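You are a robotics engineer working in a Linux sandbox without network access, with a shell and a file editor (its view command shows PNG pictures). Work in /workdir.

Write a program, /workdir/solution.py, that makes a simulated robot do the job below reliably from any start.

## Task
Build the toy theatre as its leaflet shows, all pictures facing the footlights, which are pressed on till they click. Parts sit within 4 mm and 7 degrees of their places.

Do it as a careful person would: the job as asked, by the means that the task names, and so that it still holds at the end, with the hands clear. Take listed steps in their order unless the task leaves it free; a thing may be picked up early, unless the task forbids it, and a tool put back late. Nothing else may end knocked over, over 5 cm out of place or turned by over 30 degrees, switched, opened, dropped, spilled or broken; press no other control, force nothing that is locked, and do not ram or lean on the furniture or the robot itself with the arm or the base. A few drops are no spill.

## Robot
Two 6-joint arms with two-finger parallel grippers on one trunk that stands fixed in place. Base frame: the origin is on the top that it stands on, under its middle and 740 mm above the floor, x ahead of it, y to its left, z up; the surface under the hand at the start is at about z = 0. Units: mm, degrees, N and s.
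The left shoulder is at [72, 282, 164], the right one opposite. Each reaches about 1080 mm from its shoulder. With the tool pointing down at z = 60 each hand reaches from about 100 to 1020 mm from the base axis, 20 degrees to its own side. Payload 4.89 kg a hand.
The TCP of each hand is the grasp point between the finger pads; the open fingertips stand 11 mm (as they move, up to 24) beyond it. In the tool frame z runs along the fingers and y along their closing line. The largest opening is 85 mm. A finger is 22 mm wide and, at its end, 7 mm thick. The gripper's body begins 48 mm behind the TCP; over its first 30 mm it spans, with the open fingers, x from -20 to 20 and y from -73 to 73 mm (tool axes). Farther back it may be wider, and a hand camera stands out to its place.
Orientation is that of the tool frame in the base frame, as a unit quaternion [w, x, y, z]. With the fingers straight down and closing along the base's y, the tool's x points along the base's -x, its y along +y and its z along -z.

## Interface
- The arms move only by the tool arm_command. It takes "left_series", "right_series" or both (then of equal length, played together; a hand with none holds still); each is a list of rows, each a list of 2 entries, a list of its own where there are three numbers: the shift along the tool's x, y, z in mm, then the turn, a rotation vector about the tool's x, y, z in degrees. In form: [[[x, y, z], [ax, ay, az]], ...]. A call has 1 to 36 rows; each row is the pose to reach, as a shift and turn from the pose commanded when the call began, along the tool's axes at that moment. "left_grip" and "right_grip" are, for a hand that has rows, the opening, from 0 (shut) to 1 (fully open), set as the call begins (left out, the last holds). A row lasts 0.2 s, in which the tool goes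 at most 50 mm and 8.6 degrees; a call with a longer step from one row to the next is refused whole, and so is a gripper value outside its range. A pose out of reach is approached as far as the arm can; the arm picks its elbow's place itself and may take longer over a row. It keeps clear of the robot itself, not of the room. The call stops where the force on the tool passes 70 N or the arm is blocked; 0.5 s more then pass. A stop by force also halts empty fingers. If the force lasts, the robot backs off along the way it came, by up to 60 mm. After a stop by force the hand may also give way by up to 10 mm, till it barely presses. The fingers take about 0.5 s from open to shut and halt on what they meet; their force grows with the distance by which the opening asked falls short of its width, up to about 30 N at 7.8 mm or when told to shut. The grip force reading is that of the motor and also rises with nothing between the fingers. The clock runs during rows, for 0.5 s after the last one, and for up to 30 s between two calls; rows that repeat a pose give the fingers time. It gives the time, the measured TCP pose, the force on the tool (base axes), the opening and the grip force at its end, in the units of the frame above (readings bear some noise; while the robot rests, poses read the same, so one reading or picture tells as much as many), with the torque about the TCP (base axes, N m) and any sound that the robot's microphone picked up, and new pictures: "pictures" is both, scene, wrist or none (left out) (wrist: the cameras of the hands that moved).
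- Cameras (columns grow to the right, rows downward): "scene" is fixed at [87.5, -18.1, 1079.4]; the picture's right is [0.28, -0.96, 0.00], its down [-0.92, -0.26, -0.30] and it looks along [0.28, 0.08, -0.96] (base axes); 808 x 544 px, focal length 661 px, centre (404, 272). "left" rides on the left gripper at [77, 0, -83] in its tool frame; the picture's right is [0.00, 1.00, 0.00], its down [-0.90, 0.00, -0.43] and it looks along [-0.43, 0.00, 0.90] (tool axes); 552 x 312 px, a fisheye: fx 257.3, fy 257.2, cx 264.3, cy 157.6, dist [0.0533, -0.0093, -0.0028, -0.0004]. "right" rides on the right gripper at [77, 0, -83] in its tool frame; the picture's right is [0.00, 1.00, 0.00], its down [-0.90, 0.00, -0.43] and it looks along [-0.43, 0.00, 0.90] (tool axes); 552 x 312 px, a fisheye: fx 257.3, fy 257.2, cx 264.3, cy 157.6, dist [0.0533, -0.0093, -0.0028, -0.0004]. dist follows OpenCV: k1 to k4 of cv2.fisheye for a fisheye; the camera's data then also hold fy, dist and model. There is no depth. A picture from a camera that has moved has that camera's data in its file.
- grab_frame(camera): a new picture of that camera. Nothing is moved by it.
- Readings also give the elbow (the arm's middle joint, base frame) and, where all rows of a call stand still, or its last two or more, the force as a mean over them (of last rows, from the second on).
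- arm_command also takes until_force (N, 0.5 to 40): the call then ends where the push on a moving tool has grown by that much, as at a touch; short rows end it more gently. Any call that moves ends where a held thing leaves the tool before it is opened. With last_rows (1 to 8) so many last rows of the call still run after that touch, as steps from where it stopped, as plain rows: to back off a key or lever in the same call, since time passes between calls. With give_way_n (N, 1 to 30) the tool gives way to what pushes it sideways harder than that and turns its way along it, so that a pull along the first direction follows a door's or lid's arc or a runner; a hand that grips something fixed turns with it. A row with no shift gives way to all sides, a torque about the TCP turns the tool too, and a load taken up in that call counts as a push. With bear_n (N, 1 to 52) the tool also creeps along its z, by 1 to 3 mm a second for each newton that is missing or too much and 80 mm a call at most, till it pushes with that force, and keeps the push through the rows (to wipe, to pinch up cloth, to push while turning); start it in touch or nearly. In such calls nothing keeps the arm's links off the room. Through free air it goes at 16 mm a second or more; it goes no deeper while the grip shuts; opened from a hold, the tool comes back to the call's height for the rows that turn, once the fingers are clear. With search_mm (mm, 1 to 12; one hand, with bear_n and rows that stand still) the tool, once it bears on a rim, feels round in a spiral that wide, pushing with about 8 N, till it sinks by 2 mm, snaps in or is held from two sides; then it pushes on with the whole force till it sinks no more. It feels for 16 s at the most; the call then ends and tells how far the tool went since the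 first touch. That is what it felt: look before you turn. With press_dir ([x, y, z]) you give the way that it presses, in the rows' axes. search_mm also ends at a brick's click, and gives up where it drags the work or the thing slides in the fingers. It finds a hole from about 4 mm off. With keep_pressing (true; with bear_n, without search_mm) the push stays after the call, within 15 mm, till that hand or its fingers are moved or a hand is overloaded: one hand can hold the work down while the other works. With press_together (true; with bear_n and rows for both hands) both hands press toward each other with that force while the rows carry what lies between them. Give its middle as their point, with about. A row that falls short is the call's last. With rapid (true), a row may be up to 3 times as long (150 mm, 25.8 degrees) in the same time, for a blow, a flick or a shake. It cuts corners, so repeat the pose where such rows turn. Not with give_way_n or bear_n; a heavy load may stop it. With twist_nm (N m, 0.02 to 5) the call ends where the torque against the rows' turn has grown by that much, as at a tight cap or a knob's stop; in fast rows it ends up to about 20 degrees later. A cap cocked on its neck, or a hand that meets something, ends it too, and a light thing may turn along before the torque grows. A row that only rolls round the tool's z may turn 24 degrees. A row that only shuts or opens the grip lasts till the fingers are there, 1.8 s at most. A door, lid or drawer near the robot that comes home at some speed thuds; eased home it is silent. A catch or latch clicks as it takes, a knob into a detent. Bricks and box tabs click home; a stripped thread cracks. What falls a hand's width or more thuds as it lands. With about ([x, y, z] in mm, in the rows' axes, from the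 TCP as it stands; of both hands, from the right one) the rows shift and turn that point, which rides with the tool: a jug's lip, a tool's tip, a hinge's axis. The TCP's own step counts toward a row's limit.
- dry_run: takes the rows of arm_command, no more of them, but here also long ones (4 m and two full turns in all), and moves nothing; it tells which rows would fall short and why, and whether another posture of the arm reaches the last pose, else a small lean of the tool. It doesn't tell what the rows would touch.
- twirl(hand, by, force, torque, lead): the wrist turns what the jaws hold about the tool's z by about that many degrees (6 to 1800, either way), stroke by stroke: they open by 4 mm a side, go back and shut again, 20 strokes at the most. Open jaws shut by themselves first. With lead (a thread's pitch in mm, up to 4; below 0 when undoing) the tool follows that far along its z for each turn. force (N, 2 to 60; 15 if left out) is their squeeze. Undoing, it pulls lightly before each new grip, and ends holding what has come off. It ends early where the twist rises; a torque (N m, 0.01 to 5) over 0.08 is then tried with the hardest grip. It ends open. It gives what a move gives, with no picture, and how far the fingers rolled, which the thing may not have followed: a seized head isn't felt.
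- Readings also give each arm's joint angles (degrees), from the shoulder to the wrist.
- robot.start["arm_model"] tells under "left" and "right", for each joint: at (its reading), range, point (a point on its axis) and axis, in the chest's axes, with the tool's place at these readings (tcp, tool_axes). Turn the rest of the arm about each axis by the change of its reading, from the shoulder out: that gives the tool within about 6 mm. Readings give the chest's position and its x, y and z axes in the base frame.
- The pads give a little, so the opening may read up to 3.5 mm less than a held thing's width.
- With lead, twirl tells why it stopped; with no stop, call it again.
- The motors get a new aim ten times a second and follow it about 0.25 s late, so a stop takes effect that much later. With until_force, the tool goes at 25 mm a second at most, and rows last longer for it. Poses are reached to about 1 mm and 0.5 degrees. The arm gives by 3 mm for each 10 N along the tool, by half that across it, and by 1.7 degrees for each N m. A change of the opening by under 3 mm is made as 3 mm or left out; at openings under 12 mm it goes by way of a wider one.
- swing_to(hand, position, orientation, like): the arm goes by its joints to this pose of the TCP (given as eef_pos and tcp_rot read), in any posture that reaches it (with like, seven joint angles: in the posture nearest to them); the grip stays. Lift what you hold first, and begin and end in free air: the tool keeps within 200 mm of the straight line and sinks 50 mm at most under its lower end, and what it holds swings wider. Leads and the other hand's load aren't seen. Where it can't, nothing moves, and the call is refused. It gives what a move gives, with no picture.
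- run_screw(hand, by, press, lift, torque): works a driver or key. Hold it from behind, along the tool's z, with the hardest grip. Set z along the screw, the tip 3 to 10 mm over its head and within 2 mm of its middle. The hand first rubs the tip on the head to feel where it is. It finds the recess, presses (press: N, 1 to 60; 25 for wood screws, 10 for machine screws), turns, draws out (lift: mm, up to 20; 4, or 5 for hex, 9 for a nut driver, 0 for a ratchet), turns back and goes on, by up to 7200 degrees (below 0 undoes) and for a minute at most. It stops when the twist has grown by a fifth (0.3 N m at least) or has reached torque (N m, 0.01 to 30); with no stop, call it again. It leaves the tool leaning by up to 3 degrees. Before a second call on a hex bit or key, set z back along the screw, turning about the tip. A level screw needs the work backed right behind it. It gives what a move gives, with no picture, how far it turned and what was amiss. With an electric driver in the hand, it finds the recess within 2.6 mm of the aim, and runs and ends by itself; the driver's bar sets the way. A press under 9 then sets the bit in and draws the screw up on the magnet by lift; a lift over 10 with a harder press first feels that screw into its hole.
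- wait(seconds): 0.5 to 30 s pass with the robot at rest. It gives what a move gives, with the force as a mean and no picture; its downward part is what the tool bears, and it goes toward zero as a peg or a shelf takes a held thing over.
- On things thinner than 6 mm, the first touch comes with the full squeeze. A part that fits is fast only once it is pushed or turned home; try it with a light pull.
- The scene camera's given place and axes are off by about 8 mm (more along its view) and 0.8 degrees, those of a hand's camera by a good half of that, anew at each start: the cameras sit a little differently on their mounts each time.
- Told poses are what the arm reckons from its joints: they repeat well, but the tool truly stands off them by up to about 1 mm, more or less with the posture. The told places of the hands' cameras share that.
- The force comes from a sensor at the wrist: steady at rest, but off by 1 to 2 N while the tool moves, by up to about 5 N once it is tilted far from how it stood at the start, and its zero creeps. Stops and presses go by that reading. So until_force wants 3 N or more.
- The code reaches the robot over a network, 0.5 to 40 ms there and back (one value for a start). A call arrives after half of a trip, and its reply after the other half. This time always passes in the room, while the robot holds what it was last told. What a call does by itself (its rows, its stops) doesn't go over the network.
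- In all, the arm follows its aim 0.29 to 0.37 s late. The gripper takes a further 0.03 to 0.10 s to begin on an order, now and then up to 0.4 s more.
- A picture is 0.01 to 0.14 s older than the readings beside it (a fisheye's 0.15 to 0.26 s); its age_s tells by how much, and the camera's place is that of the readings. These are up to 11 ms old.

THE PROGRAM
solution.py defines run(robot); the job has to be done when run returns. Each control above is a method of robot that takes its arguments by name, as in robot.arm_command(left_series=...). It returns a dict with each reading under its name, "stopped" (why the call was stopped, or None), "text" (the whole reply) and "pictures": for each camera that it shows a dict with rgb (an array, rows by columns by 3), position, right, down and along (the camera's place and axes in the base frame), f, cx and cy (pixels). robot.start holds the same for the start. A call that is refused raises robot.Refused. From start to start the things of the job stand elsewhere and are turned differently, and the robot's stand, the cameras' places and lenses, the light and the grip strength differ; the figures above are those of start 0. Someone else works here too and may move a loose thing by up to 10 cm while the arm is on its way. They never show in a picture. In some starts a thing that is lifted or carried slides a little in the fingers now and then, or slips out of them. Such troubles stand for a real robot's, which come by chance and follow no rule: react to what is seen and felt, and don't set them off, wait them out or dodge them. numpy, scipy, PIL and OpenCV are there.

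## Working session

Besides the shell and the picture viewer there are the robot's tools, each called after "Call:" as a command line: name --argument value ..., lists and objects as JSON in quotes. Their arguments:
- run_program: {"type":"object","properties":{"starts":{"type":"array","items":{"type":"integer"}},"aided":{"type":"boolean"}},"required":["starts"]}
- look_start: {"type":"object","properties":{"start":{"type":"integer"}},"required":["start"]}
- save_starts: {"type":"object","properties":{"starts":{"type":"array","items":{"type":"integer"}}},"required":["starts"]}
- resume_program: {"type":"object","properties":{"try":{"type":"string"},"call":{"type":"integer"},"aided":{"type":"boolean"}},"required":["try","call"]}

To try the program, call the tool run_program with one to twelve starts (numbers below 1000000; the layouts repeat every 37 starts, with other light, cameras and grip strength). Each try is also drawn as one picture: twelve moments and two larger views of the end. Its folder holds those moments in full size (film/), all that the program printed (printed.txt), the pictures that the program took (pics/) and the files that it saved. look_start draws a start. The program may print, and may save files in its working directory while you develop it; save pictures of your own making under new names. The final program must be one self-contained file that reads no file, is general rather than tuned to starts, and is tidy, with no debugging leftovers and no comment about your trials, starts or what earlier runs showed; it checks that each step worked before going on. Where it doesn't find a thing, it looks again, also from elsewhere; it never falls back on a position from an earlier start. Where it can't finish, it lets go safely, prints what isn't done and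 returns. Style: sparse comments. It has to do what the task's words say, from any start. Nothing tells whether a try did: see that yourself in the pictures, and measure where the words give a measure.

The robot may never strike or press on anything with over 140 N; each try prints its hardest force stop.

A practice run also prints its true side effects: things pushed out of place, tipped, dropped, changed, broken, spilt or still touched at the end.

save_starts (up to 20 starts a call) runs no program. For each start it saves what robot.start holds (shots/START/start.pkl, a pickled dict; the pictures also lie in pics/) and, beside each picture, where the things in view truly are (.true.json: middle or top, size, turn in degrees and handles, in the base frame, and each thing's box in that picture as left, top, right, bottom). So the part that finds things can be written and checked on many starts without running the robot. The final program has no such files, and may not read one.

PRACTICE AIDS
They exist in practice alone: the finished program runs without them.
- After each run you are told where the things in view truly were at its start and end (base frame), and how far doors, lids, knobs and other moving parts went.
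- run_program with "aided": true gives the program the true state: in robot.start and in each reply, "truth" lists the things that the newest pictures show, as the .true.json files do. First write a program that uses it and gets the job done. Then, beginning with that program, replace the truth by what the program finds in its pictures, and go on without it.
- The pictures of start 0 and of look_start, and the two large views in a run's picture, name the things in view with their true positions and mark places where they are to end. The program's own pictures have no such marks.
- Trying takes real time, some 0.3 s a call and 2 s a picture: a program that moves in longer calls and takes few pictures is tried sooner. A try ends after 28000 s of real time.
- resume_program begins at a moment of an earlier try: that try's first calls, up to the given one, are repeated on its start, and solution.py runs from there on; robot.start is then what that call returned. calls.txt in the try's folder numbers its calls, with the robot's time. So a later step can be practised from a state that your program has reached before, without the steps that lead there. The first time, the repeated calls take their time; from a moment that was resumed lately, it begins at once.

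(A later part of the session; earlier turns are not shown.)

```bash
cd /workdir && cat src/a_geom.py src/b_arm.py src/d_kit.py src/e_room.py
```

```text
import copy
import functools
import itertools
import math

import cv2
import numpy as np
from scipy import ndimage
from scipy.optimize import least_squares
from scipy.spatial.transform import Rotation

# ---------------------------------------------------------------- geometry
# Poses are 4x4 matrices, lengths mm, angles degrees.

X, Y, Z = np.eye(3)


def pose(R=None, p=(0, 0, 0)):
    T = np.eye(4)
    if R is not None:
        T[:3, :3] = R
    T[:3, 3] = p
    return T


def shift(x, y=None, z=None):
    return pose(None, x if y is None else (x, y, z))


def turn(axis, angle):
    x, y, z = axis
    K = np.array([[0, -z, y], [z, 0, -x], [-y, x, 0]], float)
    a = math.radians(angle)
    return pose(np.eye(3) + math.sin(a) * K + (1 - math.cos(a)) * K @ K)


def twist(v):
    """Pose from three shifts and a rotation vector."""
    a = math.sqrt(v[3] ** 2 + v[4] ** 2 + v[5] ** 2)
    T = turn(np.asarray(v[3:6]) / a, a) if a > 1e-12 else np.eye(4)
    T[:3, 3] = v[:3]
    return T


def untwist(T):
    return np.r_[T[:3, 3], Rotation.from_matrix(T[:3, :3]).as_rotvec(degrees=True)]


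def flat(x, y, yaw, z=0.0):
    return shift(x, y, z) @ turn(Z, yaw)


def inv(T):
    return pose(T[:3, :3].T, -T[:3, :3].T @ T[:3, 3])


def apply(T, P):
    return np.asarray(P, float) @ T[:3, :3].T + T[:3, 3]


def yaw_of(T):
    return math.degrees(math.atan2(T[1, 0], T[0, 0]))


def wrap(a):
    return (a + 180) % 360 - 180


def norm(v):
    return float(np.linalg.norm(v))


def unit(v):
    return np.asarray(v, float) / (np.linalg.norm(v, axis=-1, keepdims=True) + 1e-12)


def angle(u, v):
    return math.degrees(math.acos(np.clip(unit(u) @ unit(v), -1, 1)))


DOWN = turn(Y, 180)


def down(p, yaw=0.0, lean=0.0):
    """Tool pose with the fingers down; a positive lean lifts the camera's side."""
    return shift(p) @ turn(Z, yaw) @ DOWN @ turn(Y, lean)


class View:
    """One picture with its camera; the camera's corrections `mount` and `cast` are shared by all its pictures."""

    def __init__(self, picture, mount, cast, blockers=()):
        self.rgb = np.asarray(picture["rgb"], np.float32)
        self.h, self.w = self.rgb.shape[:2]
        U, _, Vt = np.linalg.svd(np.column_stack([picture[k] for k in ("right", "down", "along")]))
        self.told = pose(U @ Vt, picture["position"])
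        self.f = np.array([picture["f"], picture.get("fy", picture["f"])], float)
        self.c = np.array([picture["cx"], picture["cy"]], float) - 0.5
        self.dist = np.array(picture["dist"], float) if picture.get("model") == "fisheye" else None
        self.mount, self.cast, self.blockers = mount, cast, list(blockers)

    @property
    def T(self):
        return self.told @ twist(self.mount)

    def bend(self, th):
        k, t2 = self.dist, th * th
        return th * (1 + t2 * (k[0] + t2 * (k[1] + t2 * (k[2] + t2 * k[3]))))

    def project(self, P, T=None):
        T = self.T if T is None else T
        Q = (np.asarray(P, float) - T[:3, 3]) @ T[:3, :3]
        if self.dist is None:
            return Q[..., :2] / np.maximum(Q[..., 2:], 1e-3) * self.f + self.c
        r = np.hypot(Q[..., 0], Q[..., 1]) + 1e-9
        th = np.minimum(np.arctan2(r, Q[..., 2]), 1.5)
        return Q[..., :2] * (self.bend(th) / r)[..., None] * self.f + self.c

    def rays(self, uv):
        m = (np.asarray(uv, float) - self.c) / self.f
        r = np.linalg.norm(m, axis=-1) + 1e-9
        if self.dist is None:
            th = np.arctan(r)
        else:
            grid = np.linspace(0, 1.5, 600)
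            th = np.interp(r, self.bend(grid), grid)
        d = np.concatenate([m * (np.sin(th) / r)[..., None], np.cos(th)[..., None]], -1)
        return d @ self.T[:3, :3].T

    def on_level(self, uv, z):
        d, o = self.rays(uv), self.T[:3, 3]
        return o + d * ((z - o[2]) / np.minimum(d[..., 2], -1e-3))[..., None]

    def sample(self, uv, image=None):
        uv = np.asarray(uv, np.float32)
        grid = uv if uv.ndim == 3 else uv.reshape(1, -1, 2)
        image = self.rgb if image is None else image
        out = cv2.remap(image, np.ascontiguousarray(grid), None, cv2.INTER_LINEAR, borderMode=cv2.BORDER_REPLICATE)
        return out.reshape(uv.shape[:-1] + image.shape[2:])

    def colours(self, P=None):
        """Redness and blueness against the desk's colour, and the log of the blue light; at these points, or all over."""
        image = cv2.GaussianBlur(self.rgb, (0, 0), 0.6)
        light = np.log((image if P is None else self.sample(self.project(P), image)) + 3)
        return light[..., 0] - light[..., 1] - self.cast[0], light[..., 2] - light[..., 1] - self.cast[1], light[..., 2]


# ---------------------------------------------------------------- arms

MIRROR = np.diag([1.0, -1.0, 1.0, 1.0])
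SHOULDER_Z, UPPER, FORE, ASIDE, WRIST, TOOL = 164.0, 425.0, 392.0, 134.0, 100.0, 242.0
RADII = np.array([66.0, 62, 52, 58, 42, 44, 44, 42])
PLAY = np.array([0.6, 0.6, 0.7, 0.35, 0.35, 0.35])


class Blocked(Exception):
    """A step cannot go on as planned."""


class Lost(Blocked):
    """The held part has left the fingers."""

    def __init__(self, hand):
        super().__init__(f"it has slipped out of the {hand.name} hand")
        self.where = hand.T[:3, 3]


class Hand:
    """One arm: its readings, its kinematics and its basic moves."""

    def __init__(self, rig, name):
        self.rig, self.name = rig, name
        model = rig.last["arm_model"][name]
        self.flip = MIRROR if name == "left" else np.eye(4)
        self.base = np.array([*model["point"][0][:2], 0.0])
        self.limits = np.delete(np.array(model["range"], float), 2, 0) + [3, -3]
        self.mount, self.cast = np.zeros(6), np.array([-0.03, -0.04])
        self.aim = self.T
        self.unloaded = np.zeros(3)
        self.load, self.held = [], np.eye(4)

    def reading(self, key):
        return self.rig.last[f"{self.name}_{key}"]

    @property
    def T(self):
        w, x, y, z = self.reading("tcp_rot")
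        return pose(Rotation.from_quat([x, y, z, w]).as_matrix(), self.reading("eef_pos"))

    @property
    def q(self):
        return np.delete(np.array(self.reading("joint angles"), float), 2)

    @property
    def width(self):
        return float(self.reading("width"))

    @property
    def force(self):
        return np.array(self.rig.last.get(f"{self.name}_mean force", self.reading("wrist_force")), float)

    def frames(self, q):
        """Tool pose and the capsules (ends, radius) of the links."""
        a, b, c, d, e, f = np.radians(q)
        u, v = np.array([math.cos(a), math.sin(a), 0]), np.array([-math.sin(a), math.cos(a), 0])
        foot = apply(self.flip, self.base)
        top = foot + SHOULDER_Z * Z
        elbow = top + UPPER * (math.sin(b) * u + math.cos(b) * Z)
        wrist = elbow + FORE * (math.sin(b + c) * u + math.cos(b + c) * Z)
        phi = b + c - d
        w, n = math.cos(phi) * u - math.sin(phi) * Z, -math.sin(phi) * u - math.cos(phi) * Z
        z = n * math.sin(e) + v * math.cos(e)
        x = -w * math.cos(f) + np.cross(z, -w) * math.sin(f)
        knuckle = wrist + ASIDE * v
        centre = knuckle + WRIST * w
        T = pose(np.column_stack([x, np.cross(z, x), z]), centre + TOOL * z)
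        ends = np.array([[foot, top + 20 * Z], [top + 38 * v, top + 158 * v], [top + 138 * v, elbow + 138 * v],
                         [elbow + 27 * v, elbow + 147 * v], [elbow + 7 * v, wrist + 7 * v],
                         [wrist - 13 * v, wrist + 127 * v], [knuckle - 20 * w, centre], [centre - 20 * z, centre + 100 * z]])
        return self.flip @ T @ self.flip, apply(self.flip, ends)

    def fk(self, q):
        return self.frames(q)[0]

    def ik(self, T):
        """Joint angles with the elbow up and the wrist ahead of the forearm, or None."""
        T = self.flip @ T @ self.flip
        x, z = T[:3, 0], T[:3, 2]
        W = T[:3, 3] - TOOL * z - apply(self.flip, self.base) - SHOULDER_Z * Z
        r = math.hypot(W[0], W[1])
        if r < ASIDE + 8:
            return None
        a = math.atan2(W[1], W[0]) - math.asin(ASIDE / r)
        u, v = np.array([math.cos(a), math.sin(a), 0]), np.array([-math.sin(a), math.cos(a), 0])
        e = math.acos(np.clip(z @ v, -1, 1))
        phi = math.atan2(-z @ u, -z[2])
        w = math.cos(phi) * u - math.sin(phi) * Z
        s, h = (W - WRIST * w) @ u, (W - WRIST * w)[2]
        k = (s * s + h * h - UPPER ** 2 - FORE ** 2) / (2 * UPPER * FORE)
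        if not -1 < k < 0.985 or math.sin(e) < 0.25:
            return None
        c = math.acos(k)
        b = math.atan2(s, h) - math.atan2(FORE * math.sin(c), UPPER + FORE * k)
        q = np.degrees([a, b, c, b + c - phi, e, math.atan2(x @ np.cross(z, -w), -x @ w)])
        return q if np.all((q > self.limits[:, 0]) & (q < self.limits[:, 1])) else None

    def aside(self, T, up, out, ahead):
        """The pose raised, moved away from the shoulder, and moved ahead."""
        return shift(up * Z + out * unit((T[:3, 3] - self.base) * (1, 1, 0)) + ahead * X) @ T

    def play(self, poses, grip=None, look=False, rest=0, **options):
        """Go through the poses, one row each; `grip` is an opening in mm. Returns why it stopped, if it did."""
        poses = list(poses) + [poses[-1]] * (rest + 2 * look)
        if grip is not None:
            options[f"{self.name}_grip"] = float(np.clip(grip / 85, 0, 1))
        stopped = None
        while poses and not stopped:
            start, rows = self.aim, []
            for T in poses[:36]:
                step = untwist(inv(start) @ T)
                if rows and norm(step[3:]) > 165:
                    break
                rows.append([step[:3].round(3).tolist(), step[3:].round(3).tolist()])
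            way, poses = [start] + poses[:len(rows)], poses[len(rows):]
            if look and not poses:
                options["pictures"] = "wrist"
            stopped = self.rig.call("arm_command", **{f"{self.name}_series": rows}, **options)["stopped"]
            self.track(way, stopped, "bear_n" in options)
            if self.load and (self.width < 1.2 or "left the tool" in (stopped or "")):
                self.load = []
                raise Lost(self)
        return stopped

    def track(self, way, stopped, crept):
        """Keep count of the commanded pose, from which the next rows are reckoned."""
        T = self.T
        self.aim = way[-1]
        if stopped and "row's line" in stopped:
            self.aim = min((B for A, C in zip(way, way[1:]) for B in between(A, C, 0.2)),
                           key=lambda B: norm(B[:3, 3] - T[:3, 3]))
        off = untwist(inv(self.aim) @ T)
        if crept or (stopped and "row's line" not in stopped) or norm(off[:3]) > 6:
            self.aim = T
        elif norm(self.force - self.unloaded) < 2.5:
            slack = np.clip(off, -PLAY, PLAY)
            self.aim = self.aim @ twist(off - 0.85 * slack)

    def line(self, goal, step=40.0, **options):
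        return self.play(between(self.aim, goal, step), **options)

    def reach(self, goal, step=20.0, **options):
        """A straight move in free air, made good if it ends off the goal."""
        for _ in range(3):
            stopped = self.line(goal, step, **options)
            if stopped or np.all(np.abs(untwist(inv(goal) @ self.T)) < 1.2 * PLAY):
                break
        return stopped

    def grip(self, width):
        self.play([self.aim], grip=width, rest=3)

    def view(self):
        picture = self.rig.last.get("pictures", {}).get(self.name)
        if picture is None:
            picture = self.rig.call("grab_frame", camera=self.name)["pictures"][self.name]
        return View(picture, self.mount, self.cast, self.bulk(False) + self.rig.other(self).bulk())

    def bulk(self, camera=True):
        """The arm and its load as boxes that block a view."""
        out = moved(self.T, gripper_boxes(self.width, camera) + self.load)
        for (a, b), r in zip(self.frames(self.q)[1], RADII):
            z = unit(b - a)
            x = unit(np.cross(z, (0.3, 0.9, 0.1)))
            out.append((pose(np.column_stack([x, np.cross(z, x), z]), (a + b) / 2), np.array([r, r, norm(b - a) / 2 + 10])))
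        return out


def between(A, B, step=40.0):
    """Poses on the straight way from A to B, without A."""
    d = untwist(inv(A) @ B)
    n = max(1, math.ceil(max(norm(d[:3]) / step, norm(d[3:]) / min(7.5, step))))
    return [A @ twist(d * i / n) for i in range(1, n + 1)]


class Rig:
    """The robot with its latest readings."""

    def __init__(self, robot):
        self.robot, self.last, self.snaps = robot, dict(robot.start), 0
        self.left, self.right = Hand(self, "left"), Hand(self, "right")

    def call(self, name, **arguments):
        reply = getattr(self.robot, name)(**arguments)
        if name == "grab_frame":
            self.last["pictures"] = {**self.last.get("pictures", {}), **reply["pictures"]}
        elif name != "dry_run":
            self.last = {"arm_model": self.last["arm_model"], **reply}
            self.snaps += any("heard" in line and ("snap" in line or "click" in line) for line in reply["text"].splitlines())
        return reply

    def other(self, hand):
        return self.right if hand is self.left else self.left


# ---------------------------------------------------------------- the kit
# Each thing's own axes: x to the back, y to the left, z up; pictures face -x. A part's origin is under its foot.

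DECK, BOARD, BLOCK, TAB, SEAT = 20.0, 9.0, 23.0, 14.0, 7.0
STUDS = [(-80, 40), (-80, -40)]
SOCKETS = [(-78, 98), (-78, -98)]
STUD, PILLAR_TOP, PEG_TOP, BEAM = 7.0, 118.0, 136.0, 8.0


class Flat:
    """A panel or figure: its outline (y, z) above the tab, its slots, and the height at which the fingertips take it."""

    def __init__(self, name, rack, stored, slot, tab, grasp, outline):
        self.name, self.rack, self.stored, self.slot, self.tab, self.grasp = name, rack, stored, slot, tab, grasp
        self.outline = np.array(outline, float)
        lo, hi = self.outline.min(0), self.outline.max(0)
        self.height = hi[1]
        self.boxes = [box((-1.5, lo[0], TAB), (1.5, hi[0], hi[1])), box((-1.5, -tab, 0), (1.5, tab, TAB))]

    def rows(self, view, T):
        """Edges of the face that is turned to the camera."""
        x = math.copysign(1.5, apply(inv(T), view.T[:3, 3])[0])
        tab = [(self.tab, TAB), (self.tab, 0), (-self.tab, 0), (-self.tab, TAB)]
        return np.vstack([edges([(x, y, z) for y, z in self.outline], 2.0),
                          edges([(x, y, z) for y, z in tab], 2.0, closed=False)])


def skyline(heights):
    return [(-84, TAB), (84, TAB)] + list(zip(np.linspace(84, -84, len(heights)), heights))


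FLATS = {part.name: part for part in [
    Flat("waves", "panels", (-105, -60), (-52, 0), 50, 16.5, skyline([30, 36] * 5 + [30])),
    Flat("houses", "panels", (-35, -60), (14, 0), 50, 22, skyline([50, 62, 50, 64, 50, 62, 50, 64, 50, 62, 50])),
    Flat("hills", "panels", (35, -60), (58, 0), 50, 42, skyline([78, 86, 88, 80, 74, 76, 86, 90, 84])),
    Flat("sky", "panels", (105, -60), (80, 0), 50, 78, skyline([106, 111.3, 115, 117.3, 118, 117.3, 115, 111.3, 106])),
    Flat("whale", "figures", (25, 80), (-30, -26), 11, 18,
         [(-16, 14), (22, 14), (27, 30), (24, 44), (14, 50), (0, 48), (-12, 42), (-13, 54), (-26, 56)]),
    Flat("boat", "figures", (25, -20), (-30, 40), 11, 25, [(-14, 14), (14, 14), (25, 38), (0, 70), (-25, 38)]),
    Flat("lighthouse", "figures", (95, 40), (-8, -64), 11, 54, [(-15, 14), (15, 14), (8, 88), (0, 98), (-8, 88)]),
    Flat("clock tower", "figures", (95, 110), (36, 5), 11, 62, [(-12, 14), (12, 14), (12, 84), (0, 102), (-12, 84)]),
    Flat("fir tree", "figures", (95, -30), (36, 60), 11, 58,
         [(-12, 14), (12, 14), (4, 26), (4, 49), (18, 49), (0, 100), (-18, 49), (-4, 49), (-4, 26)])]}


def rings(profile, count=28):
    a = np.linspace(0, 2 * np.pi, count, endpoint=False)
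    return np.array([(r * c, r * s, z) for r, z in profile for c, s in zip(np.cos(a), np.sin(a))])


def corners(lo, hi):
    return np.array(list(itertools.product(*zip(lo, hi))), float)


class Solid:
    """A part made of convex pieces, known by its outline and its marks; the pads bear on it at the heights `waist`."""

    def __init__(self, name, pieces, waist=(), marks=()):
        self.name, self.pieces, self.waist, self.marks = name, pieces, waist, list(marks)
        self.boxes = [box(piece.min(0), piece.max(0)) for piece in pieces]
        self.points = np.vstack(pieces)
        self.height = self.points[:, 2].max()

    def hulls(self, view, T):
        shown = [view.project(apply(T, piece)).astype(np.float32) for piece in self.pieces]
        order = [cv2.convexHull(uv, returnPoints=False).ravel() for uv in shown]
        return [(piece[k], uv[k]) for piece, uv, k in zip(self.pieces, shown, order)]

    def rows(self, view, T):
        hulls, out = self.hulls(view, T), list(self.marks)
        for i, (P, _) in enumerate(hulls):
            rows = edges(P, 1.5, margin=0.1)
            for j, (_, other) in enumerate(hulls):
                if j != i and len(rows):
                    rows = rows[[cv2.pointPolygonTest(other, (float(u), float(v)), True) < -0.7
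                                 for u, v in view.project(apply(T, rows[:, :3]))]]
            out.append(rows.reshape(-1, 7))
        return np.vstack(out)


FOOTLIGHT = Solid("footlight", [rings([(8, 0), (8, 9), (6.9, 13.6), (3.7, 17)])], (2.5, 4.5, 6.5, 8.5))
FINIAL = Solid("finial", [rings([(7.9, 0), (7.9, 12), (5.8, 15)]), rings([(5.8, 15), (8.4, 21.3), (6.5, 26), (1, 31)])], (6, 10, 21, 21))
PILLAR = Solid("pillar", [corners((-6, -6, 0), (6, 6, TAB)), corners((-8.7, -8.7, TAB), (8.7, 8.7, PILLAR_TOP)),
                          rings([(3.8, PILLAR_TOP), (3.8, PEG_TOP - 3), (2.5, PEG_TOP)], 16)])
STORED = {**{name: (part, part.rack, part.stored) for name, part in FLATS.items()},
          "pillar 1": (PILLAR, "figures", (25, -115)), "pillar 2": (PILLAR, "figures", (95, -115))}
CREST = [(78.5, BEAM), (78.5, 21), (41, 35), (0, 42), (-41, 35), (-78.5, 21), (-78.5, BEAM)]
HEADER = Solid("header", [corners((-11, -110, 0), (11, 110, BEAM)),
                          np.array([(x, y, z) for x in (-2, 2) for y, z in CREST], float)],
               marks=[edges(rings([(4.5, BEAM)], 16) + y * Y, 1.5, margin=0.1) for _, y in SOCKETS])
PARTS = {**{name: part for name, (part, _, _) in STORED.items()}, "header": HEADER}

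HOLES = ([(*part.slot, 1.8, part.tab + 0.5) for part in FLATS.values()] + [(*p, 6.3, 6.3) for p in SOCKETS])
STAGE_ROWS = np.vstack([edges(rectangle(*hole, DECK), 3.0, sign=-1) for hole in HOLES]
                       + [edges(rectangle(0, 0, 98, 112, DECK), 4.0)])
STAGE_BOXES = [box((-98, -112, 0), (98, 112, DECK))] + [box((x - 3, y - 3, DECK), (x + 3, y + 3, DECK + 8)) for x, y in STUDS]
RACK_HOLES = {name: edges(rectangle(*place, *((6.3, 6.3) if part is PILLAR else (1.8, part.tab + 0.5)), BLOCK), 2.0, sign=-1)
              for name, (part, _, place) in STORED.items()}
BLOCKS = {"panels": (0, -60, 119, 64), "figures": (60, 0, 49, 137)}
RACK_BOXES = {name: [box((-140, -160, 0), (140, 160, BOARD)), box((x - dx, y - dy, BOARD), (x + dx, y + dy, BLOCK))]
              for name, (x, y, dx, dy) in BLOCKS.items()}


# ---------------------------------------------------------------- keeping clear

POST = [box((-52, -52, 0), (52, 52, 45)), box((-70, -32, 0), (42, 32, 130)), box((-90, -28, 0), (18, 28, 1100))]
OUTS = ((0, 0), (60, 0), (0, 80), (-90, 0))
CAMERA = pose(np.column_stack([[0, 1, 0], [-0.9026, 0, -0.4305], [-0.4305, 0, 0.9026]]), (77, 0, -83))


def skin(boxes, spacing):
    """Points spread over the faces of the boxes."""
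    out = [np.zeros((0, 3))]
    for B, half in boxes:
        P = np.stack(np.meshgrid(*[np.linspace(-h, h, math.ceil(2 * h / spacing) + 1) for h in half]), -1).reshape(-1, 3)
        out.append(apply(B, P[(np.abs(P) > half - 1e-6).any(1)]))
    return np.vstack(out)


def gripper_skin(width, known={}):
    """Points on the fingers and on the rest of the gripper."""
    width = round(width)
    if width not in known:
        boxes = gripper_boxes(width)
        tips = [boxes[i] for i in (2, 3, 7, 8)]
        rest = [b for i, b in enumerate(boxes) if i not in (2, 3, 7, 8)]
        P = skin(rest, 12.0)
        known[width] = skin(tips, 4.0), P[distance(P, rest) > -1]
    return known[width]


def beads(ends):
    """Spheres along the links: middles, radii and link numbers."""
    counts = (4, 4, 12, 4, 12, 5, 4, 4)
    link = np.repeat(np.arange(8), counts)
    s = np.concatenate([np.linspace(0, 1, n) for n in counts])[:, None]
    return ends[link, 0] * (1 - s) + ends[link, 1] * s, RADII[link], link


def apart(P, r, Q, s):
    return float((np.sqrt(np.maximum((P * P).sum(1)[:, None] + (Q * Q).sum(1) - 2 * P @ Q.T, 0)) - s - np.reshape(r, (-1, 1))).min())


def looking_at(target, azimuth, elevation, reach):
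    """Tool pose whose camera has the target in its middle."""
    R = down((0, 0, 0), azimuth, elevation - 64.5)
    C = R @ CAMERA
    return shift(np.asarray(target, float) - C[:3, 2] * reach - C[:3, 3]) @ R


class Room:
    """What stands where, and ways between it."""

    def __init__(self, rig):
        self.rig = rig
        self.things = {"post": POST}
        self.travel = 290.0

    def boxes(self, without=()):
        return [b for name, boxes in self.things.items() if name not in without for b in boxes]

    def gauge(self, hand, width=None, without=(), load=None, other=None):
        """A function of the joint angles: the gaps left by the fingers with their load, and by all else."""
        boxes = self.boxes(without)
        tips, body = gripper_skin(hand.width if width is None else width)
        tips = np.vstack([tips, skin(hand.load if load is None else load, 4.0)])
        span = np.linalg.norm(np.vstack([tips, body]), axis=1).max() + 40
        middles, sizes = np.array([B[:3, 3] for B, _ in boxes]), np.array([norm(half) for _, half in boxes])
        mate = self.rig.other(hand)
        if other is not False:
            T, ends = mate.frames(mate.q if other is None else other)
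            mate_middles, mate_radii, _ = beads(ends)
            mate_boxes = moved(T, gripper_boxes(mate.width) + mate.load)

        def gaps(q):
            T, ends = hand.frames(q)
            near = [b for b, k in zip(boxes, np.linalg.norm(middles - T[:3, 3], axis=1) - sizes < span) if k]
            P, Q = apply(T, tips), apply(T, body)
            C, r, link = beads(ends)
            far, own, Q3 = link >= 3, link <= 2, np.vstack([Q[::3], P[::12]])
            fine = min(distance(P, near).min(), P[:, 2].min())
            coarse = min(distance(Q, near).min() + 6, Q[:, 2].min() + 6, (distance(C[link >= 2], boxes) - r[link >= 2]).min(),
                         (C[far, 2] - r[far]).min(), apart(Q3, 0, C[link <= 4], r[link <= 4]) - 13,
                         apart(C[link >= 5], r[link >= 5], C[own], r[own]) - 13)
            if other is not False:
                coarse = min(coarse, apart(C, r, mate_middles, mate_radii) - 10, apart(Q3, 0, mate_middles, mate_radii) - 10,
                             (distance(C[far], mate_boxes) - r[far]).min() - 5, distance(Q3, mate_boxes).min() - 5)
            return fine, coarse

        return gaps

    def fits(self, hand, T, gaps, fine=15.0, coarse=15.0):
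        q = hand.ik(T)
        return q is not None and all(np.greater_equal(gaps(q), (fine, coarse)))

    def way_out(self, hand, T, gaps):
        """Whether the hand can rise clear from this pose."""
        return any(all(self.fits(hand, hand.aside(T, 36 + 100 * k, *np.multiply(out, k)), gaps, 0, 2) for k in (0, 0.5, 1)) for out in OUTS)

    def ways(self, hand, goal, width=None, floor=0.0):
        """Clear ways to the goal as lists of poses, the lowest first; they cross over at the height `floor` or more."""
        ends, gaps = (hand.aim, goal), self.gauge(hand, max(hand.width, width or 0))
        if not self.fits(hand, goal, gaps, -1, 0):
            return
        least = [np.minimum(gaps(hand.q if q is None else q), 14.0) - 1.5 for q in map(hand.ik, ends)]

        def clear(way):
            for T in way[4::5] + [T for i, T in enumerate(way) if i % 5 != 4]:
                need = np.full(2, 12.5)
                for end, low in zip(ends, least):
                    gone = min(norm((T - end)[:2, 3]) - 12, norm((T - end)[:3, 3]) - 50)
                    need = np.minimum(need, low + max(gone, 0) * np.array([0.5, 0.08]))
                if not self.fits(hand, T, gaps, *need):
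                    return False
            return True

        @functools.cache
        def leave(end, z, out):
            way = between(ends[end], hand.aside(ends[end], z - ends[end][2, 3], *out), 22)
            return clear(way) and [ends[end]] + way

        if norm((goal - ends[0])[:2, 3]) > 30:
            floor = max(floor, 45 + skin(hand.load, 500)[:, 2].max() if hand.load else self.travel)
        floor = max(floor, min(T[2, 3] for T in ends))
        levels = [{max(z, floor, T[2, 3]) for z in (0, 100, 130, 160, 200, 240, 290, 340)} for T in ends]
        options = sorted(itertools.product(levels[0], OUTS, levels[1], OUTS),
                         key=lambda o: o[0] + o[2] + abs(o[0] - o[2]) / 2 + 4 * (norm(o[1]) + norm(o[3])))
        side = math.copysign(1, hand.base[1])
        vias = (lambda T: T, lambda T: hand.aside(T, 60, 120, 0), lambda T: down((380, 230 * side, 300)), lambda T: down((430, 400 * side, 300)))
        for via, option in itertools.product(vias, options):
            out, back = leave(0, *option[:2]), leave(1, *option[2:])
            if out and back:
                a, b = hand.ik(out[-1]), hand.ik(back[-1])
                middle = hand.ik(via(hand.fk((a + b) / 2)))
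                if middle is None or not clear([hand.fk(q) for q in (middle, (a + middle) / 2, (middle + b) / 2)]):
                    continue
                across = swing(hand, a, middle) + swing(hand, middle, b)
                if clear(across):
                    yield thinned(ends[0], out[1:] + across + back[-2::-1])

    def allowed(self, hand, way):
        """Whether the robot itself takes this way to its end."""
        picked = [way[i] for i in np.unique(np.linspace(0, len(way) - 1, min(len(way), 36)).round().astype(int))]
        rows, last = [], np.zeros(3)
        for T in picked:
            step = untwist(inv(hand.aim) @ T)
            last = min(step[3:], step[3:] - 360 * unit(step[3:]), key=lambda r: norm(r - last))
            rows.append([step[:3].round(2).tolist(), last.round(2).tolist()])
        try:
            reply = self.rig.call("dry_run", **{f"{hand.name}_series": rows})
        except self.rig.robot.Refused:
            return True
        return "fall short" not in reply["text"]

    def go(self, hand, goal, then=(), floor=0.0, **options):
        """Move to the goal by a clear way; `then` are poses that must be in reach from there."""
        for way in itertools.islice(self.ways(hand, goal, options.get("grip"), floor), 3):
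            if self.allowed(hand, way + list(then)):
                stopped = hand.play(way, **options)
                if stopped or norm(hand.T[:3, 3] - goal[:3, 3]) > 8:
                    raise Blocked(f"the {hand.name} hand was stopped on its way: {stopped}")
                hand.unloaded = hand.force
                return True
        return False


def swing(hand, a, b):
    """Poses along an even change of the joint angles, without the first."""
    n = 1
    while True:
        way = [hand.fk(a + (b - a) * i / n) for i in range(n + 1)]
        steps = np.array([untwist(inv(A) @ B) for A, B in zip(way, way[1:])])
        excess = max(np.linalg.norm(steps[:, :3], axis=1).max() / 22, np.linalg.norm(steps[:, 3:], axis=1).max() / 3.9)
        if excess <= 1:
            return way[1:]
        n = max(n + 1, math.ceil(n * excess))


def thinned(start, way):
    """Drop the poses that lie in line with their neighbours, as far as a row's length allows."""
    out = [start]
    for T, after in zip(way, way[1:]):
        step, part = untwist(inv(out[-1]) @ after), untwist(inv(out[-1]) @ T)
        bend = norm(np.cross(part[:3], unit(step[:3])))
        if norm(step[:3]) > 45 or norm(step[3:]) > 7.9 or bend > 2:
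            out.append(T)
    return out[1:] + [way[-1]]
```

```bash
cd /workdir && cat src/h_desk.py src/i_grasp.py
```

```text
# ---------------------------------------------------------------- the desk

LEAFLET = [box((0, -210, -3), (297, 210, 0), turn(Y, -55)), box((15, -185, 0), (180, 185, 20)), box((60, -185, 0), (180, 185, 80))]
BASES = {"stage": ("stage", DECK, (98, 112), STAGE_ROWS, STAGE_BOXES),
         **{name: ("board", BOARD, (140, 160), BOARD_ROWS, boxes) for name, boxes in RACK_BOXES.items()}}
OVERVIEWS = {"right": [((330, -170, 300), 25), ((470, -270, 330), 12)],
             "left": [((470, 430, 330), 15), ((360, 520, 300), 32), ((370, 330, 290), 40), ((330, 130, 300), 32), ((470, 130, 330), 20)]}
PARKS = {"left": [down((420, 380, 300)), down((380, 560, 330)), down((250, 740, 330), 60), down((-20, 800, 330), 90)],
         "right": [down((400, -280, 300))]}


class Desk(Room):
    """The room as the hand cameras find it."""

    def __init__(self, rig):
        super().__init__(rig)
        self.poses, self.shapes, self.under = {}, {}, {}
        self.leads = {FOOTLIGHT: [], FINIAL: [], HEADER: []}
        self.count = itertools.count()

    def put(self, name, T, boxes=None, on=None):
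        """Note where a thing is; what stands on it goes along."""
        for rider in [other for other, base in self.under.items() if base == name]:
            self.put(rider, T @ inv(self.poses[name]) @ self.poses[rider], on=name)
        self.shapes[name] = boxes or self.shapes[name]
        self.poses[name], self.things[name], self.under[name] = T, moved(T, self.shapes[name]), on

    def remove(self, name):
        for table in (self.things, self.poses, self.under):
            table.pop(name, None)
        for leads in self.leads.values():
            leads[:] = [lead for lead in leads if lead[2] != name]

    def supports(self):
        return self.things["stage"][:1] + self.things["panels"] + self.things["figures"]

    def solids(self, without=()):
        """The boxes that block a view."""
        return self.boxes([*without, "walls", *(name for name in self.things if name.startswith("loose"))])

    def park(self, hand, goal=None):
        goal = PARKS[hand.name][0] if goal is None else goal
        if norm(hand.T[:3, 3] - goal[:3, 3]) > 10 and not self.go(hand, goal):
            raise Blocked(f"the {hand.name} hand finds no way aside")

    def look(self, hand, goal, **options):
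        """The hand's view from there, or None if it has no way there."""
        return hand.view() if self.go(hand, goal, look=True, **options) else None

    def survey(self):
        """Find the stage, the racks and the leaflet, calibrate both cameras on the stage and note the loose parts."""
        hands = (self.rig.right, self.rig.left)
        for hand in hands:
            p = hand.T[:3, 3]
            hand.line(down((min(p[0], 480), p[1], 330)))
        views = []
        for yaw in (0, 20):
            for hand in hands:
                own = [self.look(hand, down(p, yaw, lean)) for p, lean in OVERVIEWS[hand.name]]
                own = [view for view in own if view]
                balance(own)
                views += own
                self.park(hand)
            if self.lay_out(views):
                break
        else:
            raise Blocked("the stage and the racks are not found")
        self.travel = 150.0
        for hand in hands:
            self.calibrate(hand, [view for view in views if view.mount is hand.mount])
        for name in RACK_BOXES:
            self.put(name, settle(views, self.poses[name], BOARD_ROWS, self.solids([name]))[0])
        self.notice(views)

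    def lay_out(self, views):
        yaws = range(-30, 31, 3)
        stage, score = match(shade_plan(views, "stage", DECK), (98, 112), (112, 126), yaws)
        boards = shade_plan(views, "board", BOARD)
        first, _ = match(boards, (140, 160), (156, 176), yaws)
        second, other = match(blank(boards, first, (140, 160)), (140, 160), (156, 176), yaws)
        paper = cv2.morphologyEx(shade_plan(views, "paper", 0), cv2.MORPH_CLOSE, np.ones((51, 51), np.uint8))
        leaflet, third = match(paper, (30, 214), (44, 240), range(-12, 13, 2), ahead=14)
        if min(score, other, third) < 0.4:
            return False
        for name, T in zip(BASES, [stage] + sorted((first, second), key=lambda T: -T[1, 3])):
            self.put(name, settle(views, T, BASES[name][3])[0], BASES[name][4])
        for name, (part, rack, place) in STORED.items():
            self.put(name, self.poses[rack] @ shift(*place, BOARD), part.boxes, rack)
        self.put("leaflet", leaflet @ shift(-30, 0, 0), LEAFLET)
        back, right = self.poses["leaflet"][0, 3] + 172, self.poses["figures"][1, 3] - 325
        self.things["walls"] = [box((back, -1200, 0), (back + 300, 1200, 1200)), box((-900, right - 300, 0), (back, right, 1200))]
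        return True

    def calibrate(self, hand, views):
        side = math.copysign(1, hand.base[1])
        for _ in range(3):
            middle = apply(self.poses["stage"], (0, 0, DECK))
            for azimuth, elevation, reach in ((90, 64, 180), (0, 70, 220), (-90, 64, 170), (-170, 70, 190)):
                goals = [looking_at(middle, side * azimuth * k, elevation + up, reach + 4 * up) for k in (1, 0.7) for up in (0, 10)]
                views = views + list(itertools.islice(filter(None, (self.look(hand, goal) for goal in goals)), 1))
            mount, stage, share = calibrate(views, self.poses["stage"], self.solids(["stage"]))
            if share > 0.8:
                hand.mount[:] = mount
                self.put("stage", stage)
                return self.park(hand)
            self.relocate(hand, "stage")
            views = []
        raise Blocked(f"the {hand.name} camera does not make out the stage")

    def marks(self, view, base):
        """The edges that the view shows of the stage or a rack and of the parts on it, in its axes."""
        T, groups = self.poses[base], [(base, BASES[base][3])]
        groups += [(base, rows) for name, rows in RACK_HOLES.items() if STORED[name][1] == base != self.under.get(name)]
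        groups += [(name, carried(inv(T) @ self.poses[name], part.rows(view, self.poses[name])))
                   for name, part in PARTS.items() if self.under.get(name) == base and not (base == "stage" and name in FLATS)]
        return np.vstack([rows[seen(view, apply(T, rows[:, :3]), self.solids([name]))] for name, rows in groups])

    def check(self, hand, name):
        """Fit the stage or a rack to the hand's view; False if it had to be searched for."""
        view, T = hand.view(), self.poses[name]
        rows = self.marks(view, name)
        T, _ = refine([view], T, rows, reaches=(5, 3, 2, 2))
        if bears_out(view, T, rows) < 0.5:
            self.relocate(hand, name)
            return False
        self.put(name, T)
        return True

    def approach(self, hand, name, hover, target, **options):
        """Come down to `hover` over the stage or a rack, checking its place from above first. Poses are in its axes."""
        top = max(skin(self.things[thing], 500)[:, 2].max() for thing in self.under if name in (thing, self.under[thing]))
        rise = max(0, top + 8 - apply(hover, skin(hand.load + gripper_boxes(hand.width), 500))[:, 2].min())
        for _ in range(4):
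            T = self.poses[name]
            if norm(untwist(inv(T @ hover) @ hand.T)) > 12:
                goals = [shift(x, 0, k * rise) @ T @ hover for x, k in ((40, 1), (0, 1), (0, 0.6), (0, 0))[name != "stage":]]
                if not any(self.go(hand, goal, then=[T @ target], floor=goal[2, 3], look=True, **options) for goal in goals):
                    return False
                if not self.check(hand, name):
                    continue
                hand.line(shift(0, 0, hand.aim[2, 3] - hover[2, 3]) @ self.poses[name] @ hover, step=20)
            if hand.line(self.poses[name] @ hover, step=5, until_force=10, look=True):
                raise Blocked("the hand meets something on its way")
            if self.check(hand, name):
                return True
        raise Blocked(f"the {name} does not stay put")

    def confirm(self, hand, part, seat):
        return agreement([hand.view()], part, self.poses["stage"] @ seat, self.solids())

    def relocate(self, hand, name):
        """Find the stage or a rack anew near its last place."""
        shade, z, half, rows, _ = BASES[name]
        old, views = self.poses[name], []
        hand.line(shift(0, 0, max(0, 270 - hand.aim[2, 3])) @ hand.aim)
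        for azimuth in (0, 40, -40, 90, -90):
            view = self.look(hand, looking_at(old[:3, 3], azimuth, 78, 400))
            if view:
                views.append(view)
                plan = shade_plan(views, shade, z)
                for other in set(RACK_BOXES) - {name}:
                    plan = blank(plan, self.poses[other], (140, 160))
                T, _ = match(plan, half, np.add(half, 15), yaw_of(old) + np.arange(-45, 46, 3))
                T, share = settle(views, T, rows)
                if share > 0.6:
                    return self.put(name, T)
        raise Blocked(f"the {name} cannot be found again")

    def notice(self, views, solids=(FOOTLIGHT, FINIAL, HEADER)):
        """Note where these views suggest loose parts."""
        floor = floor_at(PLAN, self.supports())
        known = self.solids(BASES) + self.things["walls"] + self.things["stage"][1:]
        P = np.dstack([PLAN, floor + 6]).reshape(-1, 3)
        free = np.minimum(distance(P, known), distance(P, self.things["leaflet"]) - 6).reshape(floor.shape)
        for solid in solids:
            if solid is HEADER:
                if "header" in self.things:
                    continue
                plan = shade_plan(views, "red", 15, self.solids(BASES))
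                T, score = match(np.where(free > 6, plan, np.float32(-1)), (12, 110), (28, 126), range(0, 180, 4))
                found = [(score + 0.1, T)] if score > 0.1 else []
            else:
                plan = knob_plan(views, solid, floor + solid.height / 2 + 1, self.solids()) * (free > 8)
                found = [(plan[k], shift(*PLAN[k], floor[k])) for k in peaks(plan, 0.12)]
            for score, T in found:
                self.lead(solid, score, T)

    def lead(self, solid, score, T):
        """Keep a place where a part may be, unless a close look there has shown none. Returns its name."""
        same = [lead for lead in self.leads[solid] if norm((lead[1] - T)[:2, 3]) < 14]
        if same and (same[0][0] < 0 or same[0][0] > score) and score < 1:
            return same[0][2]
        for lead in same:
            self.remove(lead[2])
        name = f"loose {solid.name} {next(self.count)}"
        self.leads[solid].append((score, T, name))
        if score > 0.33:
            self.put(name, T, solid.boxes)
        return name

    def find(self, solid, near):
        """Pose and name of a loose part, from close views; the desk is searched outward from `near` if need be."""
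        sweep = self.sweep(near)
        least = 0.33
        while True:
            score, T, name = max(self.leads[solid], key=lambda lead: lead[0], default=(0, None, None))
            if score < least:
                view = next(sweep, None)
                if view:
                    self.notice([view], [solid])
                    least = max(0.2, least - 0.015)
                elif least > 0.12:
                    least = 0.12
                else:
                    self.leads[solid].clear()
                    raise Blocked(f"no loose {solid.name} is found")
                continue
            found, views = self.inspect_header(T) if solid is HEADER else self.inspect_knob(solid, T)
            self.remove(name)
            if found is not None:
                return found, self.lead(solid, 1.0, found)
            self.leads[solid].append((-1.0, T, name))
            if views:
                self.notice(views, [solid])

    def hand_for(self, p):
        """The hand on that side, with the other one parked."""
        hand = self.rig.left if p[1] > self.poses["stage"][1, 3] - 110 else self.rig.right
        self.park(self.rig.other(hand))
        return hand

    def sweep(self, near):
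        """Views of the whole desk, first from above and then aslant, the nearest to a point first."""
        back, middle = self.poses["leaflet"][0, 3], self.poses["stage"][1, 3]
        spots = [np.array([x, middle + y, 0]) for x in np.linspace(150, back + 70, 3) for y in range(-450, 451, 225)]
        spots = [np.r_[near[:2], 0]] + sorted(spots, key=lambda p: norm(p[:2] - near[:2]) + 300 * (abs(p[1] - near[1]) > 340))
        for elevations, azimuths in (((75, 60), (0, -45, 45, -90, 90, 180)), ((45, 58), (-90, 90, 180, -135, 135, 45, -45))):
            for p in spots:
                hand = self.hand_for(p)
                gaps = self.gauge(hand)
                goals = [looking_at(p, azimuth, elevation, 310) for elevation in elevations for azimuth in azimuths]
                views = (self.look(hand, goal) for goal in goals if self.fits(hand, goal, gaps))
                yield from itertools.islice(filter(None, views), 1)

    def close_views(self, p, azimuths, ranges):
        """Views of a point, each from a new side."""
        hand, taken = self.hand_for(p), []
        gaps, solids = self.gauge(hand), self.solids()
        for elevation, reach in ranges:
            for azimuth in azimuths:
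                goal = looking_at(p, azimuth, elevation, reach)
                if (all(abs(wrap(azimuth - other)) > 44 for other in taken) and self.fits(hand, goal, gaps)
                        and not hidden((goal @ CAMERA)[:3, 3], p + 3 * Z[None], solids)[0]):
                    view = self.look(hand, goal)
                    if view:
                        taken.append(azimuth)
                        yield view

    def inspect_knob(self, solid, guess):
        p = guess[:3, 3].copy()
        p[2] = floor_at(p, self.supports()) + solid.height / 2
        views, best = [], None
        for view in self.close_views(p, (0, -90, 90, 180, -45, 45, -135, 135), ((55, 160), (65, 190), (42, 190), (45, 240), (70, 260))):
            views.append(view)
            if len(views) > 1:
                T, fit, lead = fit_knob(views, solid, p, self.supports(), self.solids())
                best = T if fit > 0.55 else None
                if fit < 0.4 or (fit > 0.7 and lead > 0.2) or len(views) == 4:
                    break
        if best is not None:
            tilt = angle(best[:3, 2], Z)
            rest = min((0, 88 if solid is FINIAL else 90, 180), key=lambda a: abs(a - tilt))
            if abs(rest - tilt) < 12:
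                half = shift(0, 0, solid.height / 2)
                best = shift((best @ half)[:3, 3]) @ turn(Z, math.degrees(math.atan2(best[1, 2], best[0, 2]))) @ turn(Y, rest) @ inv(half)
        return best, views

    def inspect_header(self, guess):
        """The header's pose with its painted side at -x."""
        guess = flat(*guess[:2, 3], yaw_of(guess))
        azimuths = yaw_of(guess) + np.array([0, 180, 45, -135, -45, 135, 90, -90])
        views = []
        for view in self.close_views(guess[:3, 3] + 20 * Z, azimuths, ((58, 200), (70, 240), (45, 260))):
            views.append(view)
            if len(views) > 1:
                T, share = self.fit_header(views, guess)
                side = painted_side(views, T, self.solids())
                if share > 0.6 and abs(side) > 0.3:
                    return T @ turn(Z, 0 if side > 0 else 180), views
                if len(views) == 4 or share < 0.3:
                    break
        return None, views

    def fit_header(self, views, guess):
        best = (guess, 0.0)
        for offset in ((0, 0, 0), (0, 10, 0), (0, -10, 0), (0, 0, 5), (0, 0, -5), (7, 0, 0), (-7, 0, 0), (0, 20, 0), (0, -20, 0)):
            T = guess @ flat(*offset)
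            for reaches in ((10, 7, 4), (4, 2.5)):
                T, _ = refine(views, laid(T, self.supports()), HEADER.rows, self.solids(), (6, 6, 3), reaches)
            found = refine(views, laid(T, self.supports()), HEADER.rows, self.solids(), (2, 2, 1, 1, 1, 1), (3, 2, 2), lambda *x: twist(x))
            best = max(best, found, key=lambda fit: fit[1])
            if best[1] > 0.8:
                break
        return best


def laid(T, supports):
    """The header's pose when it rests there on what lies under it."""
    T = flat(*T[:2, 3], yaw_of(T))
    s = np.linspace(-110, 110, 111)
    floor = np.max([floor_at(apply(T, np.column_stack([x + 0 * s, s, 0 * s])), supports) for x in (-3, 3)], 0)
    z, slope = min(((floor - k * s).max() + abs(k), k) for k in np.linspace(-0.25, 0.25, 251))
    return T @ shift(0, 0, z) @ turn(X, math.degrees(math.atan(slope)))


def painted_side(views, T, blockers):
    """Toward 1 if the crest's painted face is at -x of this pose, toward -1 if it is at +x."""
    votes = []
    for view in views:
        eye = unit(apply(inv(T), view.T[:3, 3]))
        P = apply(T, [(math.copysign(2, eye[0]), y, z) for y in range(-42, 43, 4) for z in (23, 26, 29)])
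        P = P[seen(view, P, blockers)]
        if abs(eye[0]) > 0.25 and len(P) > 20:
            votes.append(-math.copysign(1, eye[0]) * np.clip((np.median(view.colours(P)[0]) - 0.55) / 0.2, -1, 1))
    return float(np.mean(votes)) if votes else 0.0


# ---------------------------------------------------------------- taking footlights and finials

OPEN = 28.0
SAFE_TILT = {FOOTLIGHT: 28, FINIAL: 12}


def pinch(solid, T, yaw, lean, tip_over=0.0):
    """Tool pose on the part's waist, and by how much the pads cover that.

    The pads stay off the floor, also once the hand has tipped the part over by that angle."""
    R = down((0, 0, 0), yaw, lean)
    x, y, z = R[:3, :3].T
    P = apply(T, solid.points)
    waist = np.vstack([apply(T, np.outer(solid.waist, Z)) + k * np.cross(y, T[:3, 2]) for k in (-2, 2)])
    across = np.arange(-10, 10.1, 0.5)
    tips = waist.mean(0) + np.outer(across, x)
    tips += np.outer(np.min([(tips @ up - 11 * abs(up @ x) - (P @ up).min() - 1.3) / -(up @ z)
                             for up in (Z, apply(turn(y, -tip_over), Z))], 0), z)
    offsets = tips[:, None] - waist
    cover = np.minimum(np.minimum(11 - np.abs(offsets @ x), offsets @ z), 4).mean(1) - 0.02 * np.abs(across)
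    return shift(tips[cover.argmax()] - tip_z(16) * z) @ R, float(cover.max())


def knob_grasps(solid, T):
    """Ways to take the part by its waist: cost, tool pose, opening, and the lean for setting it down (None: fit it at once)."""
    axis, tilt = T[:3, 2], angle(T[:3, 2], Z)
    heading = math.degrees(math.atan2(axis[1], axis[0]))
    yaws = (heading, heading + 180) if 5 < tilt < 175 else range(0, 360, 15)
    options = []
    for yaw, lean in itertools.product(yaws, (0, -10, 10, -20, 20, -30, 30, 45, 60)):
        if tilt < 1 and lean == 0:
            G = pinch(solid, T, yaw, 0)[0]
            options += [(abs(x) / 4 - 5, G @ shift(x, 0, 0), OPEN, None) for x in (0, -4, 4)]
            continue
        signed = math.degrees(math.atan2(axis @ turn(Z, yaw)[:3, 0], axis[2]))
        choices = []
        for release in {lean, *range(-30, 66, 5)}:
            after = abs(wrap(signed + release - lean))
            if after <= SAFE_TILT[solid]:
                cost = 2 * after / SAFE_TILT[solid]
            elif tilt > 110 and 75 < after < 102:
                cost = 10 + abs(after - 90) / 10
            else:
                continue
            G, cover = pinch(solid, T, yaw, lean, release - lean)
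            if cover > 1.2:
                choices.append((cost + 1.5 * (4 - cover) + (abs(lean) + abs(release)) / 60, G, OPEN, release))
        options += sorted(choices, key=lambda option: option[0])[:2]
    return sorted(options, key=lambda option: option[0])


def rough_grasps(solid, T):
    """Ways to take the part from any side, only to move it into the open."""
    P = apply(T, solid.points)
    middle, floor = apply(T, (0, 0, solid.height / 2)), P[:, 2].min()
    options = []
    for yaw, lean, x, room in itertools.product(range(0, 360, 15), (0, 15, -15, 30, 45, 60), (0, -4, 4, -7, 7), (11, 6)):
        R = down((0, 0, 0), yaw, lean)
        span, askew = np.ptp(P @ R[:3, 1]), abs(T[:3, 2] @ R[:3, 1])
        tip = middle + x * R[:3, 0]
        tip += R[:3, 2] * (tip[2] - 11 * abs(R[2, 0]) - floor - 1.3) / -R[2, 2]
        if (tip - middle) @ R[:3, 2] > 2.5 and not (solid is FINIAL and 0.55 < askew < 0.95):
            cost = abs(lean) / 30 + abs(x) / 3 + 4 * min(askew, 0.3 + math.sqrt(1.001 - askew ** 2)) + (11 - room) / 3
            options.append((cost, shift(tip - tip_z(span) * R[:3, 2]) @ R, round(span + room), lean))
    return sorted(options, key=lambda option: option[0])
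```

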